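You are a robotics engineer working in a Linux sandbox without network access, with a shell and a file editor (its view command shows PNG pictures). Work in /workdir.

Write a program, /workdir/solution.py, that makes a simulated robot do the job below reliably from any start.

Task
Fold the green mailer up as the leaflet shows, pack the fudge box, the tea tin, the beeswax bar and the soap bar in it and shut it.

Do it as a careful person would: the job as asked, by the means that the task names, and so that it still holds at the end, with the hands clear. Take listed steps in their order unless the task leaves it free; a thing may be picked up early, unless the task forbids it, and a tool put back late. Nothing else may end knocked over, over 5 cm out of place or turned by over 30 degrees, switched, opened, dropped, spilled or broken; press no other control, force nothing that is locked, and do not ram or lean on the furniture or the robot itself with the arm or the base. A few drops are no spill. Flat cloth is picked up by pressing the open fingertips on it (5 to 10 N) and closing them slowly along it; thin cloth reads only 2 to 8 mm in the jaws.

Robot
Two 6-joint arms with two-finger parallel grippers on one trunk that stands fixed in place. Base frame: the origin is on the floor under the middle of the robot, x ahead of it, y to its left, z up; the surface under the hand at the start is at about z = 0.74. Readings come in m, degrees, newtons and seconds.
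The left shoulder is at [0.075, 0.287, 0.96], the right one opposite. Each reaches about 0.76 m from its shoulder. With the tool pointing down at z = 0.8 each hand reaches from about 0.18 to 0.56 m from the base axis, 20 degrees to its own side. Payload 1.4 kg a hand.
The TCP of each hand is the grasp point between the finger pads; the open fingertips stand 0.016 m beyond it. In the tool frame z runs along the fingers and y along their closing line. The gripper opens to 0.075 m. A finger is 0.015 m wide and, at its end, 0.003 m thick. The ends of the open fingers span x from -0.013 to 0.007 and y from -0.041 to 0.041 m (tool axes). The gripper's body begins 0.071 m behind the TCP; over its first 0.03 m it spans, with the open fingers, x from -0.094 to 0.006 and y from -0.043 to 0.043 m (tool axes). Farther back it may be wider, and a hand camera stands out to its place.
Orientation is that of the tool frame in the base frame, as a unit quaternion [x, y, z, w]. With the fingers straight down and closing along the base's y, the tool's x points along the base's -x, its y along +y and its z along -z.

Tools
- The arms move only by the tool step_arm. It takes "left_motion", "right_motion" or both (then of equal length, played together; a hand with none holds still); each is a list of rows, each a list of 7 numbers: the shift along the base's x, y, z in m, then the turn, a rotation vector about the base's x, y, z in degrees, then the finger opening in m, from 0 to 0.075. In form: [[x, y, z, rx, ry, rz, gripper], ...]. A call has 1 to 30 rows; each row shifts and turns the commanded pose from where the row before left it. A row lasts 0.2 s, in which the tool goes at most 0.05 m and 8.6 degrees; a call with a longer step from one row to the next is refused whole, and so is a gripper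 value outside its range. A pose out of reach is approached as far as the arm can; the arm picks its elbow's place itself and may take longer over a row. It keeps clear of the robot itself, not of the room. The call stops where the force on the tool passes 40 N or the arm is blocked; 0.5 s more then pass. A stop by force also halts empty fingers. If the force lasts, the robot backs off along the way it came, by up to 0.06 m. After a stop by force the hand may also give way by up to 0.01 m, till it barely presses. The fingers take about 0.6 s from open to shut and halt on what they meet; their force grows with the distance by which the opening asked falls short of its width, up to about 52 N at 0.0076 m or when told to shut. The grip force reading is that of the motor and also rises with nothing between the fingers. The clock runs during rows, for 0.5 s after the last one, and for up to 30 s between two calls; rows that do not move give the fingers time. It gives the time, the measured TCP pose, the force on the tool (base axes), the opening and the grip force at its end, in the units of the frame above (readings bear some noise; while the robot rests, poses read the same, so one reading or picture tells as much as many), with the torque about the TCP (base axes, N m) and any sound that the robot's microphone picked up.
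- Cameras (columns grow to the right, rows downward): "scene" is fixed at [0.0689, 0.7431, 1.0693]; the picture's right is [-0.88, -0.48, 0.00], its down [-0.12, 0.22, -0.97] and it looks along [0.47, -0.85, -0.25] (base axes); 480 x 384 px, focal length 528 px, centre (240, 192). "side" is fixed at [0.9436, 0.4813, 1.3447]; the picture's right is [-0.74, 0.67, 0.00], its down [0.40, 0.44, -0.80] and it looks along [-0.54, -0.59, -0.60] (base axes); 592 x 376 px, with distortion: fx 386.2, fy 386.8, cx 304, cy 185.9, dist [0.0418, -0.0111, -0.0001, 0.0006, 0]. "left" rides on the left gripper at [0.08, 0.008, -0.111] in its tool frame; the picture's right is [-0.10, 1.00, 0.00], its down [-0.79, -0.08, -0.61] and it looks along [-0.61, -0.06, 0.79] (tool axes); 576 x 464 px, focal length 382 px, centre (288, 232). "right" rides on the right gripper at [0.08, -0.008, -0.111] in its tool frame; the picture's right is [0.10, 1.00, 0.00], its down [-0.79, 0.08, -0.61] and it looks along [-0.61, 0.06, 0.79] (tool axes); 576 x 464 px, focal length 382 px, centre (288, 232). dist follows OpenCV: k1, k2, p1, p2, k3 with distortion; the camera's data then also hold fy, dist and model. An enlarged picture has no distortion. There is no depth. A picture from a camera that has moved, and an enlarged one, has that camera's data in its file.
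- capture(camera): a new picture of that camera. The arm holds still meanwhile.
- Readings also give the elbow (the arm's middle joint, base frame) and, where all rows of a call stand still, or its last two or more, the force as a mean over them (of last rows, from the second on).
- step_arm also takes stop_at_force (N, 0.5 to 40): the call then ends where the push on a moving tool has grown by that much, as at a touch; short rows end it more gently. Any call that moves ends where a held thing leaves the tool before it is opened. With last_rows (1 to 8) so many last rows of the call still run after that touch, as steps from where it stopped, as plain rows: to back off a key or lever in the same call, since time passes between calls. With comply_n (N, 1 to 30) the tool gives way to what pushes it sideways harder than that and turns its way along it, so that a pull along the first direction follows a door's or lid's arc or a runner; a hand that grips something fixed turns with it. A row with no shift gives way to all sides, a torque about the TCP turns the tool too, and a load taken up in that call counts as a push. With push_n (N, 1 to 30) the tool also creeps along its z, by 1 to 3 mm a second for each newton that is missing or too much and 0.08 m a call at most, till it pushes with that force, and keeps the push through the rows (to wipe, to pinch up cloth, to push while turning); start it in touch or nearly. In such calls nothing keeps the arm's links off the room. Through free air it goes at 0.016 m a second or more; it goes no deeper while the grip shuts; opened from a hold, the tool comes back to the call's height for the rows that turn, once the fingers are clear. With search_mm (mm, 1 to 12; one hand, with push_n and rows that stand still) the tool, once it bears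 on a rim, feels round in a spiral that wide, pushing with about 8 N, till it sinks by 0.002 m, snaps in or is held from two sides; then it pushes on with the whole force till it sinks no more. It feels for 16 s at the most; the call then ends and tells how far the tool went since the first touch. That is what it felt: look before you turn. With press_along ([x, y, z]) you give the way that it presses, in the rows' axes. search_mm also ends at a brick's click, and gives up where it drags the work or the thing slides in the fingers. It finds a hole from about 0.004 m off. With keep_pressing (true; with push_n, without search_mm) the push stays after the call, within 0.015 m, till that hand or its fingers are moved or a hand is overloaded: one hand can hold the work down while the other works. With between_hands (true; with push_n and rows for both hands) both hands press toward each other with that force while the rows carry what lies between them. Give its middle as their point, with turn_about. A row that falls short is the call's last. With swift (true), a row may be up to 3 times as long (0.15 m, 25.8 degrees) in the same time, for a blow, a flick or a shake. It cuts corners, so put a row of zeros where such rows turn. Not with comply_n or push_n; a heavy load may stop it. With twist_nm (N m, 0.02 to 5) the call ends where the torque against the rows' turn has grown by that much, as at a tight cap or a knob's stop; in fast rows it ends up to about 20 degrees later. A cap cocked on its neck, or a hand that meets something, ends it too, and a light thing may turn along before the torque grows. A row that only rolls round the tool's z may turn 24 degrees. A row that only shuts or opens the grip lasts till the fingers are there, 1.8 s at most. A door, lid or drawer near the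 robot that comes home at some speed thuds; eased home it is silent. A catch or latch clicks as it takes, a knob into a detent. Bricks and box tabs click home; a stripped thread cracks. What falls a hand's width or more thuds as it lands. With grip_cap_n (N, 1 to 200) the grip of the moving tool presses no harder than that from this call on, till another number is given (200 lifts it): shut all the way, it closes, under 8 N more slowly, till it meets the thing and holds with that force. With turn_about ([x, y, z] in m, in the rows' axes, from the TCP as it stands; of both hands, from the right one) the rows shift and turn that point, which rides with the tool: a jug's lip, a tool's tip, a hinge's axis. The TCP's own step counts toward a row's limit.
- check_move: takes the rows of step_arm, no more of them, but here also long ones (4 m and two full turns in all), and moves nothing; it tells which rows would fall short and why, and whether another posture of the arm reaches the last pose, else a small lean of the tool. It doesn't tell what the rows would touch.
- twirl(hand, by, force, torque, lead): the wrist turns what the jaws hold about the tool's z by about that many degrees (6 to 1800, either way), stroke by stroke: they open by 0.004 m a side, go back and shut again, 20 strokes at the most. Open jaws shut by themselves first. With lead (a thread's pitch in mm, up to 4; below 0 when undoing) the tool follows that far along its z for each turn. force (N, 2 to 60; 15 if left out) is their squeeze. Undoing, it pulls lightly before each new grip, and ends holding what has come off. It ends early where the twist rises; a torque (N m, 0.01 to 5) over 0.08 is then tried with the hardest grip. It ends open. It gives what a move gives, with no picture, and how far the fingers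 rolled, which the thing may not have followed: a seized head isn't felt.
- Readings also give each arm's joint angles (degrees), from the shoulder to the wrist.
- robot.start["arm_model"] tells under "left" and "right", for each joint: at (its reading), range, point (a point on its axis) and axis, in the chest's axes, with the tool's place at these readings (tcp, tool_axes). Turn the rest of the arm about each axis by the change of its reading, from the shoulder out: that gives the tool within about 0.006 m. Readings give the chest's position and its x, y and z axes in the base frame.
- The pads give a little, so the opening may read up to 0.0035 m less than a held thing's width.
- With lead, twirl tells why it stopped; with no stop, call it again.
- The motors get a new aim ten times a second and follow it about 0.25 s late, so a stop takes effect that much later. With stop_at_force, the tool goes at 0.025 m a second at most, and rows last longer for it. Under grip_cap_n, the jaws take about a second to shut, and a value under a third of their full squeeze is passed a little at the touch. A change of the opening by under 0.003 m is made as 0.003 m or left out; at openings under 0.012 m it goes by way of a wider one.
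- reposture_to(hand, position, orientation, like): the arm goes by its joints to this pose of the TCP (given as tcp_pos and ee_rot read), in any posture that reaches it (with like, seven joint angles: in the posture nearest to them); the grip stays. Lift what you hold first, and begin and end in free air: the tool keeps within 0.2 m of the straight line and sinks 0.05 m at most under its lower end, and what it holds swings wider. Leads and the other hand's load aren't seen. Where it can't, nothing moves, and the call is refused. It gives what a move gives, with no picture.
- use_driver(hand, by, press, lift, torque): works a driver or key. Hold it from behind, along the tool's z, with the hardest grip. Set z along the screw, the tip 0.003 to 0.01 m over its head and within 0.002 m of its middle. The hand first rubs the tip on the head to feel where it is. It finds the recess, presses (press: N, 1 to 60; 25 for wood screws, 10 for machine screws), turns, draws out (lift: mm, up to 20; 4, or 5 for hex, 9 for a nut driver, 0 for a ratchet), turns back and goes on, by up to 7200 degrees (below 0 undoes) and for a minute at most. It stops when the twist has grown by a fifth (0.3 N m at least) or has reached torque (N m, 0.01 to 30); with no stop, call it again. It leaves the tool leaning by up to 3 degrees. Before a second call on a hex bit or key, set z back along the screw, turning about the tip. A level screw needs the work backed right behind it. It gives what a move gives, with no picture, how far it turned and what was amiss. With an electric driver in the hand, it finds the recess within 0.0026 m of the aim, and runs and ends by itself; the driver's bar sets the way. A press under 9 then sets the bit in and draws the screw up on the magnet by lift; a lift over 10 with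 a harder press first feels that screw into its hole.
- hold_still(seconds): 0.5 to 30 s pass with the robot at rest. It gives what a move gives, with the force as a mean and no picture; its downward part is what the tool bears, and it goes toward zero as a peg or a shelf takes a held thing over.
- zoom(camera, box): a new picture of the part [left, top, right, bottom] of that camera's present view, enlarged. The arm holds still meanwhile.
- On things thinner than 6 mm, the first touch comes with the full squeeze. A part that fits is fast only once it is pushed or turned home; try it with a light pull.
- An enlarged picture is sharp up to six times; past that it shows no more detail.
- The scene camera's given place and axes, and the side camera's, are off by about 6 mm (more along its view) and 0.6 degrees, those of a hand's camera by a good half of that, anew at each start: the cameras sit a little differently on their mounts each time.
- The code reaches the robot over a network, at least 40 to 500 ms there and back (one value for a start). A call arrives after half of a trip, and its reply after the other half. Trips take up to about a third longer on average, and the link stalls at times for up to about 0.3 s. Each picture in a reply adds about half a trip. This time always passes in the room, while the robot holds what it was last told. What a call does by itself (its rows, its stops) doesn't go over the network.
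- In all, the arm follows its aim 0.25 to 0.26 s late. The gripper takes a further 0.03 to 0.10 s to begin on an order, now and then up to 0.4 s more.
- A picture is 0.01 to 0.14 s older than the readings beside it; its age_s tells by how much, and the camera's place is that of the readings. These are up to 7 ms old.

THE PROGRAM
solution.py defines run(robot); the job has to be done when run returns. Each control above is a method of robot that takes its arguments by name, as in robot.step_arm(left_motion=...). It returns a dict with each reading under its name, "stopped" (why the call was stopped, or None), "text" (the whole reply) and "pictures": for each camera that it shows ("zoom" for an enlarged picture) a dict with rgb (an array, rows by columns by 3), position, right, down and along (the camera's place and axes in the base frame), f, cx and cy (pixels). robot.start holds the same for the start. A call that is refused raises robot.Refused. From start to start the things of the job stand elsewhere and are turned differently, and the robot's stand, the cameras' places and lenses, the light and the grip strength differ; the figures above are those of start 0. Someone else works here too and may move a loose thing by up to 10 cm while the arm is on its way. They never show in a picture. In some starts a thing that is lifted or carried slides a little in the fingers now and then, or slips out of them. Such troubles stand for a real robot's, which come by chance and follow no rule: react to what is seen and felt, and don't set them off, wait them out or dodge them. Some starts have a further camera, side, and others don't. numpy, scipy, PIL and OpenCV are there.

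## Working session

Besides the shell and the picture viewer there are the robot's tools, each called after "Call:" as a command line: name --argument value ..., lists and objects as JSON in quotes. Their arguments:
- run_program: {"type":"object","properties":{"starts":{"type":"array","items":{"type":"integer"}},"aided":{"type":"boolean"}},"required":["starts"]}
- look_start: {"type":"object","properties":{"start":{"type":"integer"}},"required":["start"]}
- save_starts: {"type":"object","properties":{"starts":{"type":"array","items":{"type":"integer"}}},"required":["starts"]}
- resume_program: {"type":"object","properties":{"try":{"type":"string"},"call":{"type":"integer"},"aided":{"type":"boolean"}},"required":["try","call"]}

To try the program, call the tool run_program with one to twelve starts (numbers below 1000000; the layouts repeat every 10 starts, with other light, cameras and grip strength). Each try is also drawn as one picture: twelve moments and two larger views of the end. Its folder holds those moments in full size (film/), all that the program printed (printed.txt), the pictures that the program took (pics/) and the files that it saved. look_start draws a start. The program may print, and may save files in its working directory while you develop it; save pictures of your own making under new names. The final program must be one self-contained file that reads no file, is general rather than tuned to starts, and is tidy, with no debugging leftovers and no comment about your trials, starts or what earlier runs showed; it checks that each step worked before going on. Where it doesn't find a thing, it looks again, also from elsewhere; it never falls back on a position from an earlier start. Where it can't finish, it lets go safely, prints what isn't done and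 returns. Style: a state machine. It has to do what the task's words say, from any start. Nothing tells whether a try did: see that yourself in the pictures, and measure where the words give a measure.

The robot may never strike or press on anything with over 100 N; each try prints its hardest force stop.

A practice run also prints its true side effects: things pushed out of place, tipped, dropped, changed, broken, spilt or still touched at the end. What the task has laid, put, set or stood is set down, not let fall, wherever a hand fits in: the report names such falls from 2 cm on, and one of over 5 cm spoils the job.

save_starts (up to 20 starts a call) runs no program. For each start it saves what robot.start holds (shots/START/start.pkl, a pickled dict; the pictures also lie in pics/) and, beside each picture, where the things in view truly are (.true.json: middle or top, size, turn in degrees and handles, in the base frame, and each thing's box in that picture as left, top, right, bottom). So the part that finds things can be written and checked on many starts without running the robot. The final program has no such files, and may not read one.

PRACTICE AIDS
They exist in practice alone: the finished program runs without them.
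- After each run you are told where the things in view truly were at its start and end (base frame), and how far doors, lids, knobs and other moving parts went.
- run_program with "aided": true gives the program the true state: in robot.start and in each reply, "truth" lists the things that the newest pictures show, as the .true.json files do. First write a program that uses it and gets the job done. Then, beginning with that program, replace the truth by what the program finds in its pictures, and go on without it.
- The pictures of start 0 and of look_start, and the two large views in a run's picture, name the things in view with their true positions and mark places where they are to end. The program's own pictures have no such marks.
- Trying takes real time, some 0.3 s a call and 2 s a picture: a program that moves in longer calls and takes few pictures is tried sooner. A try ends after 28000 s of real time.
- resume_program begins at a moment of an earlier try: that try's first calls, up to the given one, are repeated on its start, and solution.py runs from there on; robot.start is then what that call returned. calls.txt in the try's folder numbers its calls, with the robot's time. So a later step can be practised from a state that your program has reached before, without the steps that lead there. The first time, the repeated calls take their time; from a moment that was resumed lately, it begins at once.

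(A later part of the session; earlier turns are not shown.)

```bash
cd /workdir; cat dev/h_fold.py
```

```text
# ---------------------------------------------------------------- folding
# Poses are given in mm and degrees for the right hand, and are mirrored for the left one.

WORKPLACE = Frame((0.379, 0, TABLE), turn(Z, -90))
NEAR_PLACE = WORKPLACE.shifted(-0.019 * X)    # for the back ears, which are the hardest to reach
LID_PLACE = WORKPLACE.shifted(-0.007 * X)
LOOKOUTS = [(0.33, 0.27, 70), (0.36, 0.3, 55), (0.31, 0.24, 45)]    # x, y and heading


def posed(mailer, arm, x, y, z, heading, lean, bank):
    """A fingertip frame in the mailer's frame; heading 0 is toward the lid."""
    s = -arm.side
    return mailer.frame @ Frame(vec(s * x, y, z) * MM, aim(90 + s * heading, lean, s * bank))


def by_finger(frame, side, gap):
    """The frame that puts the finger on tool side `side` where `frame` is."""
    return frame @ Frame((0, -side * gap / 2, 0))


def pinching(mailer, arm, angle, along, out, lean, grip, moment=0.0, down=0.0):
    """A pinch on the front wall, which stands at `angle`; it turns the wall with `moment` and presses its crease down."""
    flap = mailer.flap("front", angle)
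    frame = flap @ Frame((-arm.side * along * MM, out * MM, 0), turn(X, -90) @ aim(90 - 90 * arm.side, lean))
    axis = np.cross(*flap.axes.T[1:])
    lever = flap.origin - frame.origin
    return Stop(frame, grip, -down * Z, moment * axis + np.cross(lever - axis * (lever @ axis), -down * Z))


def loaded(frame, grip, force, moments):
    """A stop that exerts `force`, and the least torque with which each of the flaps' creases gets its moment."""
    axes = np.array([np.cross(*flap.axes.T[1:]) for flap, _ in moments])
    missing = [moment - axis @ np.cross(frame.origin - flap.origin, force) for axis, (flap, moment) in zip(axes, moments)]
    return Stop(frame, grip, force, np.linalg.lstsq(axes, missing, rcond=None)[0])


# How an ear is pinched to overfold its wall: the place on it, the tool's slant, the ear's angle by the wall's.
EAR_GRIPS = {"front": ((37, 25), 39, ([52, 75, 95, 120, 145, 162], [30, 10, -2, -13, -26, -42])),
             "back": ((38, 41), 31, ([25, 50, 70, 92, 120, 152], [66, 60, 30, -8, -14, -17]))}


# The hand's heading, lean and bank while it pushes an ear, by the ear's angle.
EAR_PUSHES = {"front": ([-8, 70, 145], [(-72, 0, 30), (-69, -21, 23), (-63, -32, 20)]),
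              "back": ([25, 85, 145], [(-4, -12, 52), (-11, 22, 54), (-10, 41, 35)])}


# The way of the finger that rolls an inner wall: the roll, its reach along the wall, the hand's bank and its offset.
# It slides down the wall all the while, which makes the narrow top strip turn with it.
ROLL = [(42, 24, 45, 3), (62, 28, 42, 3), (85, 33, 30, 2), (105, 38, 20, 2), (122, 44, 12, 1), (138, 49, 8, 1), (152, 54, 5, 0), (162, 56, 3, 0)]
ROLL_AGAIN = [(105, 18, 25, 2), (122, 24, 14, 1), (138, 32, 8, 1), (152, 44, 5, 0), (162, 56, 3, 0)]


def ear_pinch(mailer, arm, wall, grip, moment=0.0, down=0.0, bend=None):
    (up, out), slant, bends = EAR_GRIPS[wall]
    name, side = f"{arm.name} {wall} ear", mailer.flap(wall)
    angle = np.degrees(np.arctan2(side.axes[2, 1], side.axes[2, 2]))
    bend = np.interp(angle, *bends) if bend is None else bend
    ear = mailer.flap(name, bend)
    frame = ear @ Frame((up * MM, out * MM, 0), turn(X, -90) @ turn(Y, slant) @ aim(0))
    inward = -unit(mailer.flap(wall, 0).axes[:, 1] * (X + Y))
    push = min(down * np.interp(angle, [110, 135], [0.2, 0]), moment / (up * MM)) * inward - down * Z
    stop = loaded(frame, grip, push, [(side, moment), (ear, np.sign(bend) * resistance("ear", abs(bend)) * (down > 0))])
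    stop.mailer = mailer.bent({name: bend})
    return stop


class Folder:
    """The hands' work on the mailer, and what is known of its state."""

    def __init__(self, rig):
        self.rig, self.mailer, self.vain_looks, self.locked = rig, None, 0, set()

    def observe(self, doubts=(), cameras=SIDE, rocking=False):
        """Bring the mailer's state up to date from new pictures; where they do not fit, search for it round about."""
        rig, doubts = self.rig, [name for name in doubts if name not in self.locked]
        views = [rig.look(rig.arms[name]) if name in SIDE else rig.watch(name, self.mailer.corners()) for name in cameras]
        frames = [view.frame for view in views]
        found = refit(views, self.mailer, doubts, rocking)
        if found[1] < 0.42:
            for view, frame in zip(views, frames):
                view.frame = frame
            elsewhere = search_mailer(views + [rig.watch(name) for name in rig.fixed], self.mailer)
            found = max(found, refit(views, elsewhere, doubts, rocking), key=lambda result: result[1])
        self.confirm_sight(found[1] > 0.2)
        self.mailer = found[0]
        return views

    def lookout(self, arm):
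        """Where a hand stands back to look; a little elsewhere after each look in vain."""
        x, y, heading = LOOKOUTS[self.vain_looks % len(LOOKOUTS)]
        return Stop(Frame((x, arm.side * y, HIGH), aim(-arm.side * heading, 14)), OPEN)

    def stand_back(self):
        self.rig.travel({arm: self.lookout(arm) for arm in self.rig.arms.values()}, rest=3)

    def confirm_sight(self, seen):
        self.vain_looks = 0 if seen else self.vain_looks + 1
        if not seen:
            raise Trouble("the mailer is not to be made out")

    def survey(self, doubts=(), cameras=SIDE, rocking=False):
        self.stand_back()
        return self.observe(doubts, cameras, rocking)

    def hold(self, arm, x, y, heading, lean, bank, force=20, over=0.07):
        """Press the mailer on the table with the shut fingertips."""
        frame = posed(self.mailer.rocked(0), arm, x, y, 3, heading, lean, bank) @ Frame((-0.006 * np.sign(lean), 0, 0))
        spot = Stop(frame, SHUT)
        self.rig.travel({arm: raised(spot, over)})
        self.rig.move({arm: raised(spot, 0.01)}, 0.15)
        self.rig.settle(arm, within=0.003)
        self.rig.move({arm: Stop(frame, SHUT, -2 * Z)}, 0.03)
        self.rig.move({arm: Stop(frame, SHUT, -force * Z)}, 0.08)

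    def let_go(self, arm, height=0.07):
        spot = Stop(arm.goal)
        self.rig.move({arm: [spot, raised(spot, 0.01), raised(spot, height)]}, 0.15, rest=0)

    def lift_front(self, under):
        """Swing the floor up by the front edge, which then stays in the air.

        With `under` the finger tries to get below the edge, as it can where that is raised or juts over the table.
        """
        rig, arm, mailer, start = self.rig, self.rig.right, self.mailer.rocked(0), max(self.mailer.tilt, 0)
        hinge, along, bias = mailer.frame @ vec(0.062, BACK_Y, 0), mailer.frame.axes[:, 0], np.zeros(3)

        def edge(angle, off=0.0, inward=0.0, lift=0.0, down=0.0):
            flap = mailer.rocked(angle).bent({"front": max(0.4 * min(angle, 15), mailer.angles["front"])}).flap("front")
            point = flap @ vec(0.062, WALL + off, -CARD / 2)
            radial = unit(point - hinge)
            axes = mailer.flap("front", 0).axes @ turn(X, -14 if under else min(1.2 * angle, 14) - 3.5) @ aim(180)
            force = -inward * (radial + 0.3 * along) + lift * np.cross(radial, along) - down * Z
            return Stop(by_finger(Frame(point + bias + 0.007 * under * axes[:, 2], axes), -1, OPEN), OPEN, force)

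        rig.move({arm: [raised(edge(start, 0.008), height) for height in (0.05, 0.014)]}, 0.15, rest=3)
        rig.settle(arm, within=0.002)
        if under:
            rig.move({arm: edge(start, 0.008)}, 0.04, rest=2)
            under = arm.tip.origin[2] < arm.goal.origin[2] + 0.003
        if under:
            rig.move({arm: [edge(start), edge(start, 0, 5)]}, 0.06)
        else:
            start = 0
            rig.move({arm: edge(0, 0.006, down=2)}, 0.03)
            bias = (arm.tip.origin - arm.goal.origin) * Z
            rig.move({arm: [edge(0, -0.002, down=1.5), edge(0, 0, 5, down=2), edge(0, 0, 5, down=15), edge(0, 0, 8, down=15)]}, 0.06)
        inward = 6 if under else 8
        rig.move({arm: [edge(angle, 0, inward, 2.4 * min(1, angle / 14)) for angle in np.linspace(start, 36, 8)]}, 0.1)
        rig.move({arm: [edge(30, 0, inward, 1.2), edge(25, 0, inward, 1.2), edge(19, 0, 5), edge(18), edge(18, 0.012)]}, 0.08)
        self.mailer = mailer.rocked(10).bent({"back": 10})

    def beside_front(self, height):
        """The open hand, slanted for pinching the front wall, with its lower finger just beyond the edge."""
        mailer = self.mailer.rocked(0)
        axes = pinching(mailer, self.rig.right, 70, 65, 0, 33, OPEN).frame.axes
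        return Stop(by_finger(Frame(mailer.frame @ vec(0.065, FRONT_Y - WALL - 0.011, height), axes), 1, OPEN), OPEN)

    def start_front(self):
        """Hold the back wall down, get the front edge off the table and fold the front wall as far as one hand can."""
        rig, place = self.rig, self.mailer.rocked(0).frame
        self.hold(rig.left, 50, 109, 90, 35, 0)
        for under in (True, True, False, True, None):
            rig.move({rig.right: self.beside_front(0.07)}, 0.2, rest=3)
            self.observe((), ("right", "scene"), rocking=True)
            if np.linalg.norm(self.mailer.rocked(0).frame.origin - place.origin) > 0.03:
                raise Trouble("the blank has moved")
            if (self.mailer.flap("front") @ vec(0, WALL, 0))[2] > TABLE + 0.025:
                return self.fold_front()
            if under is not None:
                self.lift_front(under)
        raise Trouble("the front edge does not come up")

    def fold_front(self, lift=67, most=130):
        """Pinch the front wall, crease the back wall by swinging the floor up, then overfold the front wall."""
        rig, arm = self.rig, self.rig.right
        mailer = self.mailer.rocked(0)

        def pinch(angle, out, grip, moment=0.0, down=0.0):
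            return pinching(mailer, arm, angle, 65, out, 33, grip, moment, down)

        def lifted(tilt, angle=42, most=0):
            state, moment = mailer.rocked(tilt), resistance("front", angle, 62)
            force = state.frame.axes @ vec(0, 3 * (not most), (resistance("back", tilt, most) - moment) / (2 * BACK_Y))
            return loaded(pinching(state, arm, angle, 65, held, 33, SHUT).frame, SHUT, force, [(state.flap("front"), moment)])

        rig.move({arm: [self.beside_front(0.04), self.beside_front(0.012)]}, 0.1)
        rig.settle(arm, within=0.002)
        rig.move({arm: [pinch(62, 30, 0.06), pinch(62, 30, 0.025)]}, 0.08)
        for out in (30, 24, 18):    # till the floor is felt on the table, which tells where the wall is held
            rig.move({arm: pinch(62, out, SHUT, 0.35, 5)}, 0.06, rest=3)
            if arm.push[2] < -9:
                break
        rig.check_pinch(arm)
        held = np.clip((mailer.flap("front", 62).inverse() @ arm.tip.origin)[1] / MM, 16, 45)
        rig.move({arm: [lifted(20, 55), lifted(35, 48), lifted(50), lifted(lift)]}, 0.1, rest=2)
        rig.move({arm: [lifted(48, most=lift), lifted(springback(lift), most=lift)]}, 0.1)
        self.let_go(rig.left)
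        rig.move({rig.left: self.lookout(rig.left)}, 0.25)
        rig.move({arm: [lifted(12, 52, lift), lifted(4, 58, lift), pinch(62, held, SHUT, 0.35, 5)]}, 0.1)
        rig.move({arm: [pinch(angle, held, SHUT, min(0.8, angle / 120), min(16, angle / 6)) for angle in np.linspace(70, most, 6)]}, 0.1, rest=2)
        rest = most - 46
        rig.move({arm: [pinch(rest + 25, held, SHUT, 0.45, 12), pinch(rest + 10, held, SHUT, 0.2, 7), pinch(rest, held, SHUT, 0, 2)]}, 0.1)
        rig.move({arm: pinch(rest, held, 0.04)}, 0.1, rest=3)
        rig.move({arm: [pinch(rest, 90, 0.04), raised(pinch(rest, 90, 0.04), 0.06)]}, 0.15, rest=0)
        self.mailer = mailer.bent({"front": rest, "back": springback(lift) - 7})

    def take_front_ears(self):
        rig, mailer, spots = self.rig, self.mailer, {}
        for arm in rig.arms.values():
            frame, ear = ear_pinch(mailer, arm, "front", OPEN).frame, mailer.flap(arm.name + " front ear")
            spots[arm] = Stop(frame.shifted(ear.axes[:, 2] * (ear.axes[:, 2] @ (ear.origin - frame.origin))), 0.05)
        rig.pinch(spots)
        rig.move({arm: ear_pinch(mailer, arm, "front", SHUT) for arm in spots}, 0.05)

    def take_back_ears(self):
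        """Squeeze the two ears by their edges so that they bend up, then pinch them."""
        rig, mailer, arms = self.rig, self.mailer, self.rig.arms.values()
        bias = {arm: np.zeros(3) for arm in arms}

        def scoop(arm, bend, off=0.0, force=0.0, gap=0.06, down=0.0):
            name, pinch = arm.name + " back ear", ear_pinch(mailer, arm, "back", gap)
            inward, axes = pinch.mailer.flap(name).axes[:, 2], pinch.frame.axes
            low, edge = (mailer.flap(name, angle) @ vec(0.04, 0.061 + off, -CARD / 2) for angle in (0, bend))
            depth = min((low[2] - TABLE - 0.002) / -axes[2, 2], 0.02)
            stop = Stop(Frame(edge + gap / 2 * inward + depth * axes[:, 2] + bias[arm], axes), gap,
                        -force * mailer.flap(name, 0).axes[:, 1] - down * Z)
            stop.mailer = mailer.bent({name: bend})
            return stop

        rig.travel({arm: Stop(scoop(arm, 0, 0.02).frame.shifted(vec(-0.04, 0, 0.05)), 0.06) for arm in arms})
        rig.move({arm: raised(scoop(arm, 0, 0.012), 0.012) for arm in arms}, 0.1, rest=2)
        rig.settle(*arms, within=0.002)
        rig.move({arm: [scoop(arm, 0, 0.01), scoop(arm, 0, 0.01, down=3)] for arm in arms}, 0.04, rest=2)
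        bias = {arm: (arm.tip.origin - arm.goal.origin) * Z for arm in arms}
        rig.move({arm: [scoop(arm, 0, 0.01, down=1), scoop(arm, 0, 0, 1, down=1), scoop(arm, 0, 0, 3, down=1)] for arm in arms}, 0.05)
        rig.move({arm: [scoop(arm, bend, 0, 3) for bend in (10, 20, 30)] for arm in arms}, 0.08)
        rig.move({arm: [scoop(arm, bend, 0, 2.5) for bend in (38, 46, 54)] for arm in arms}, 0.06)
        rig.move({arm: scoop(arm, 62, 0, 2, 0.014) for arm in arms}, 0.03)
        rig.move({arm: ear_pinch(mailer, arm, "back", 0.014, down=1) for arm in arms}, 0.04, rest=2)
        rig.move({arm: ear_pinch(mailer, arm, "back", SHUT) for arm in arms}, 0.05, rest=3)
        rig.check_pinch(*arms)

    def overfold(self, wall, start, most=156):
        """With both ears pinched: fold a wall nearly flat, so that it springs back to upright."""
        rig, mailer, arms = self.rig, self.mailer.rocked(0), self.rig.arms.values()
        before, rest = mailer.angles[wall] / 0.565 + 8, 88 if wall == "front" else 94
        downs = [2, 5, 10, 14, 15] if wall == "front" else [1, 2, 3, 8, 14]

        def pinch(arm, angle, before, rock=0, firm=1.0):
            down = 0 if rock else np.interp(angle, [23, 60, 90, 120, 162], downs) * firm
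            stop = ear_pinch(mailer.rocked(rock).bent({wall: angle}), arm, wall, SHUT, resistance(wall, angle, before) / 2, down)
            if wall == "back" and before < 150:
                stop.frame = stop.frame.shifted(np.interp(angle, [60, 80, 105, 125], [0, 0.012, 0.012, 0]) * Z)
            return stop

        for way in (*start, [(0, 105), (0, 120)], [(0, 135), (0, 145)], [(0, most)]):
            rig.move({arm: [pinch(arm, angle, before, rock) for rock, angle in way] for arm in arms}, 0.1, rest=2)
            mailer = Mailer(NEAR_PLACE, mailer.angles) if wall == "back" else mailer
        rig.move({arm: [pinch(arm, angle, 164) for angle in (148, 135, 120, 105)] + [pinch(arm, rest, 164, firm=0.3)] for arm in arms}, 0.1, rest=2)
        mailer = Mailer(WORKPLACE if wall == "back" else NEAR_PLACE, mailer.angles)
        rig.move({arm: pinch(arm, rest, 164, firm=0.05) for arm in arms}, 0.05, rest=2)
        self.mailer = mailer.bent({wall: 88})
        if wall == "back":
            rig.move({arm: [ear_pinch(mailer.bent({wall: 78}), arm, wall, SHUT, bend=bend) for bend in (10, 35, 60, 30)] for arm in arms}, 0.12)
            self.mailer = mailer.bent({wall: 84, "left back ear": 28, "right back ear": 28})
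        self.drop_ears()

    def drop_ears(self):
        spots = {arm: Stop(arm.goal, 0.03) for arm in self.rig.arms.values()}
        self.rig.move(spots, 0.05, rest=3)
        self.rig.move({arm: [withdrawn(spot, 0.045), raised(withdrawn(spot, 0.05), 0.04)] for arm, spot in spots.items()}, 0.1, rest=0)

    def raise_front(self):
        self.take_front_ears()
        landing = [[(self.mailer.tilt / 2, 72), (3, 75)], [(0.1, 77)]] if self.mailer.tilt > 4 else []
        self.overfold("front", landing + [[(0, 78), (0, 84), (0, 92)]])

    def raise_back(self):
        self.take_back_ears()
        self.overfold("back", [[(0, 35), (0, 50)], [(0, 60), (0, 70)], [(0, 81), (0, 92)]])

    def fold_ear(self, arm, wall, most=145):
        """Push an ear round with the shut fingertips, so far that it stays turned in."""
        rig, mailer, name = self.rig, self.mailer.rocked(0), f"{arm.name} {wall} ear"
        angles, attitudes = EAR_PUSHES[wall]

        def push(angle, off=0.0, before=0):
            flap, attitude = mailer.flap(name, angle), [np.interp(angle, angles, v) for v in zip(*attitudes)]
            frame = Frame(flap @ vec(0.026, 0.047, -0.006 - off), posed(mailer, arm, 0, 0, 0, *attitude).axes)
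            stop = Stop(frame, SHUT, (off == 0) * 0.4 * resistance("ear", angle, before) / 0.047 * flap.axes[:, 2])
            stop.mailer = mailer.bent({name: angle})
            return stop

        now, rest = mailer.angles[name], springback(most)
        rig.travel({arm: raised(withdrawn(push(now, 0.015), 0.06), 0.03)})
        rig.move({arm: withdrawn(push(now, 0.012), 0.04)}, 0.15, rest=2)
        rig.settle(arm, within=0.003)
        rig.move({arm: push(now, 0.008)}, 0.08)
        for part in np.linspace(now, most, 9).reshape(3, 3):
            rig.move({arm: [push(angle, before=now / 0.565 + 8) for angle in part]}, 0.1)
        rig.move({arm: [push(angle, before=most) for angle in np.linspace(most, rest, 5)] + [push(rest - 5, 0.01)]}, 0.1)
        rig.move({arm: raised(withdrawn(push(rest - 5, 0.012), 0.06), 0.05)}, 0.15, rest=0)
        self.mailer = mailer.bent({name: rest})

    def fold_ears(self, arm, walls):
        other = self.rig.other(arm)
        self.hold(other, 38, 8, 90, 25, -10, 18, 0.1)
        for wall in walls:
            self.fold_ear(arm, wall)
        self.rig.travel({arm: self.lookout(arm)})
        self.let_go(other, 0.1)

    def curled(self, arm, outer, roll):
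        """The mailer with an outer wall at an angle, and its inner wall rolled over it by another."""
        top = np.interp(roll, [0, 20, 110, 180], [0, 10, 100, 90])
        return self.mailer.rocked(0).bent({arm.name + " outer": outer, arm.name + " top": top, arm.name + " inner": roll - top})

    def rolling(self, arm, outer, roll, reach=45, bank=45.0, off=0.0, force=0.0, tilt=0.0, along=-8, clear=5):
        """One fingertip `reach` along a side flap's inner wall, on its outer face; the other stays `clear` of the outer wall."""
        mailer = self.curled(arm, outer, roll).rocked(tilt)
        flap, axes = mailer.flap(arm.name + " inner"), mailer.flap(arm.name + " outer", 0).axes @ turn(X, -bank)
        tip, push = flap @ vec(along * MM, reach * MM, -CARD / 2 - off * MM), force * flap.axes[:, 2]
        gap = max(SIDE_X + CARD / 2 + clear * MM - abs((mailer.frame.inverse() @ tip)[0]), 0) / np.cos(np.radians(bank))
        frame = Frame(tip + gap / 2 * axes[:, 1], axes @ aim(0, 24))
        stop = Stop(frame, gap, push, np.cross(tip - frame.origin, push))
        stop.mailer = mailer
        return stop

    def front_pinch(self, arm, grip, angle=85, tilt=0.0, down=0.0):
        stop = pinching(self.mailer.rocked(tilt), arm, angle, 55, 38, 25, grip, 0.012 * down * (angle > 88), down)
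        stop.mailer = self.mailer.rocked(tilt).bent({"front": angle})
        return stop

    def raise_side(self, arm, tilt=25):
        """Tilt the mailer by its front wall with the other hand, put a finger under the side flap and swing that up."""
        rig, other = self.rig, self.rig.other(arm)

        def under(reach, off, outer=0, tilt=tilt, along=-25):
            return self.rolling(arm, outer, outer, reach, off=off, tilt=tilt, along=along)

        def held(angle=85, tilt=0.0, down=0.0):
            return self.front_pinch(other, SHUT, angle, tilt, down)

        rig.travel({arm: raised(under(95, 0), 0.06)})
        rig.pinch({other: self.front_pinch(other, 0.04, self.mailer.angles["front"])})
        rig.move({arm: under(90, 8)}, 0.15, rest=2)
        rig.settle(arm, within=0.003)
        rig.move({other: [held(86, tilt / 2), held(87, tilt)]}, 0.08, rest=2)
        rig.move({arm: [under(75, 28), under(40, 28)]}, 0.08)
        rig.move({other: [held(86, tilt / 2), held(), held(down=10)],
                  arm: [under(39, 22, 6, tilt / 2, -20), under(37, 15, 12, 0, -15), under(37, 12, 14, 0, -15)]}, 0.06, rest=2)
        rig.move({arm: [self.rolling(arm, outer, 16, 35, off=4, force=1.2) for outer in (30, 45)]}, 0.08)
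        rig.move({other: [held(88, down=11), held(91, down=12)],
                  arm: [self.rolling(arm, outer, 16, 38, off=4, force=1.2) for outer in (60, 75)]}, 0.08)
        rig.move({arm: self.rolling(arm, 87, 18, 38, off=3, force=1.2)}, 0.08)
        self.mailer = self.mailer.bent({"front": 89})

    def lower_side(self, arm):
        """Let a side flap sink back; it stays off the table."""
        rig = self.rig
        rig.move({arm: [self.rolling(arm, 65, 10, 44, off=4), self.rolling(arm, 45, 5, 44, off=6), self.rolling(arm, 30, 0, 50, off=12),
                        self.rolling(arm, 30, 0, 85, off=15)]}, 0.1, rest=0)
        self.mailer = self.curled(arm, 38, 5)

    def back_pinch(self, arm, grip, wall=92, ear=90, down=0.0, clear=False):
        mailer = self.mailer.rocked(0).bent({"back": wall, arm.name + " back ear": ear})
        frame = mailer.flap(arm.name + " back ear") @ Frame((0.039, 0.046, 0), turn(X, -90) @ turn(Y, 52) @ aim(0))
        stop = loaded(frame, grip, -down * Z, [(mailer.flap("back"), 0.03)]) if clear else Stop(frame, grip, -down * Z)
        stop.mailer = mailer
        return stop

    def hold_back_wall(self, arm):
        """Pull the back wall upright by an ear, and press that ear on the floor."""
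        rig, wall, ear = self.rig, self.mailer.angles["back"], self.mailer.angles[arm.name + " back ear"]
        rig.pinch({arm: self.back_pinch(arm, 0.04, wall, ear)}, rise=0.02)
        rig.move({arm: [self.back_pinch(arm, SHUT, (wall + 90) / 2, (ear + 90) / 2, 1), self.back_pinch(arm, SHUT, down=2),
                        self.back_pinch(arm, SHUT, down=12)]}, 0.08, rest=2)
        self.mailer = self.mailer.bent({"back": 88, arm.name + " back ear": 90})

    def begin_roll(self, arm):
        """Swing a raised side flap up against the ears; returns the rest of the way for rolling it."""
        rig, (outer, top, inner) = self.rig, (self.mailer.angles[f"{arm.name} {part}"] for part in ("outer", "top", "inner"))
        if top + inner < 55:
            rig.travel({arm: raised(self.rolling(arm, outer - 3, 0, 85, off=15), 0.03)})
            rig.move({arm: [self.rolling(arm, outer - 3, 0, reach, off=14) for reach in (80, 34)]}, 0.1, rest=2)
            rig.move({arm: [self.rolling(arm, *pose, 45, 3, force) for *pose, force in ((50, 10, 32, 1), (70, 16, 27, 2), (88, 22, 22, 3))]}, 0.08)
            return ROLL
        spot = self.cupping(arm, outer, 55, OPEN, 6) if outer < 75 else Stop(self.rolling(arm, 90, 176, 46, 0).frame, 0.035)
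        rig.travel({arm: raised(withdrawn(spot, 0.07), 0.02)})
        rig.move({arm: withdrawn(spot, 0.06)}, 0.1, rest=2)
        rig.settle(arm, within=0.003)
        rig.move({arm: spot}, 0.08)
        if outer >= 75:
            return []
        rig.move({arm: [self.cupping(arm, (outer + 88) / 2, 48, OPEN, 0, 3), self.cupping(arm, 88, 35, 0.07, 0, 6)]}, 0.08)
        return ROLL_AGAIN

    def cupping(self, arm, outer, bank, gap, off, force=0.0):
        """One fingertip on a side flap's outer wall, the other above its curled inner wall."""
        flap, lying = (self.mailer.rocked(0).flap(arm.name + " outer", angle) for angle in (outer, 0))
        axes, tip = lying.axes @ turn(X, -bank), flap @ vec(-0.008, 0.038, -CARD / 2 - (2 + off) * MM)
        frame, push = Frame(tip - gap / 2 * axes[:, 1], axes @ aim(0, 24)), force * flap.axes[:, 2]
        return Stop(frame, gap, push, np.cross(tip - frame.origin, push))

    def end_roll(self, arm, way):
        """Roll the inner wall down, squeeze the double wall at its foot, and stroke the tabs home; tells whether both clicked."""
        rig = self.rig
        if way:
            rig.move({arm: [self.rolling(arm, 90, *pose, 110 / pose[1]) for pose in way]}, 0.08)
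        clicks = rig.clicks
        for reach, grip, push in ((53, 10, 18), (46, 14, 26), (46, 18, 30)):
            foot = self.rolling(arm, 90, 176, reach, 0).frame
            rig.move({arm: Stop(foot, SHUT)}, rest=4, grip_cap_n=200)
            rig.move({arm: Stop(foot, SHUT)}, rest=2, grip_cap_n=grip)
            rig.move({arm: [Stop(foot.shifted(-0.002 * Z), SHUT, -push * Z)] * 3 + [Stop(foot, SHUT)]})
            if rig.clicks < clicks + 2:
                rig.move({arm: Stop(foot, SHUT)}, rest=3, grip_cap_n=200)
            rig.move({arm: Stop(foot, 0.03)}, rest=2, grip_cap_n=200)
            if rig.clicks >= clicks + 2:
                break
            rig.move({arm: Stop(self.rolling(arm, 90, 176, 46, 0).frame, 0.03)}, rest=2)
        rig.move({arm: withdrawn(Stop(foot, 0.03), 0.075)}, 0.12, rest=0)
        self.mailer = self.curled(arm, 90, 180).bent({f"{arm.name} {wall} ear": 90 for wall in ("front", "back")})
        return rig.clicks >= clicks + 2

    def release(self, arm):
        """Unload a pinch, open it and draw the hand out."""
        spot = arm.goal
        self.rig.move({arm: Stop(spot, SHUT)}, rest=2)
        self.rig.move({arm: Stop(spot, 0.03)}, rest=3)
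        self.rig.move({arm: raised(withdrawn(Stop(spot, 0.03), 0.045), 0.025)}, 0.15, rest=0)

    def square_up(self, place):
        """Slide the mailer to a place by its front wall."""
        arm = self.rig.left if self.mailer.frame.origin[1] + 0.002 * wrap(self.mailer.frame.yaw + 90) > 0 else self.rig.right
        angle = self.mailer.angles["front"]
        self.rig.pinch({arm: self.front_pinch(arm, 0.04, angle)})
        self.mailer = Mailer(place, self.mailer.angles)
        self.rig.move({arm: self.front_pinch(arm, SHUT, angle)}, 0.05, rest=2)
        self.release(arm)

    def roll_side(self, arm):
        """Raise a side's outer wall, roll its inner wall in and lock it.

        Till the first side is locked the back wall leans in, and the other hand has to hold it upright.
        """
        rig, other, angles = self.rig, self.rig.other(arm), self.mailer.angles
        first, lying = not self.locked, angles[arm.name + " outer"] < 25
        if lying:
            self.raise_side(arm)
        if lying and first:
            self.lower_side(arm)
            return self.release(other)
        if first:
            self.hold_back_wall(other)
            way = self.begin_roll(arm)
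            rig.move({other: self.back_pinch(other, SHUT, 88, down=5, clear=True)}, 0.08)
        elif lying:
            way = ROLL
            rig.move({arm: self.rolling(arm, 89, 22, 22, 45, 3, 3), other: self.front_pinch(other, SHUT, 89, down=10)}, 0.08)
        else:
            rig.pinch({other: self.front_pinch(other, 0.04, angles["front"])})
            rig.move({other: self.front_pinch(other, SHUT, 89, down=10)}, 0.08)
            way = self.begin_roll(arm)
        if self.end_roll(arm, way):
            self.locked.add(arm.name + " outer")
        if first:
            rig.move({other: self.back_pinch(other, SHUT, 88, 78, down=6)}, 0.08)
        self.release(other)
```

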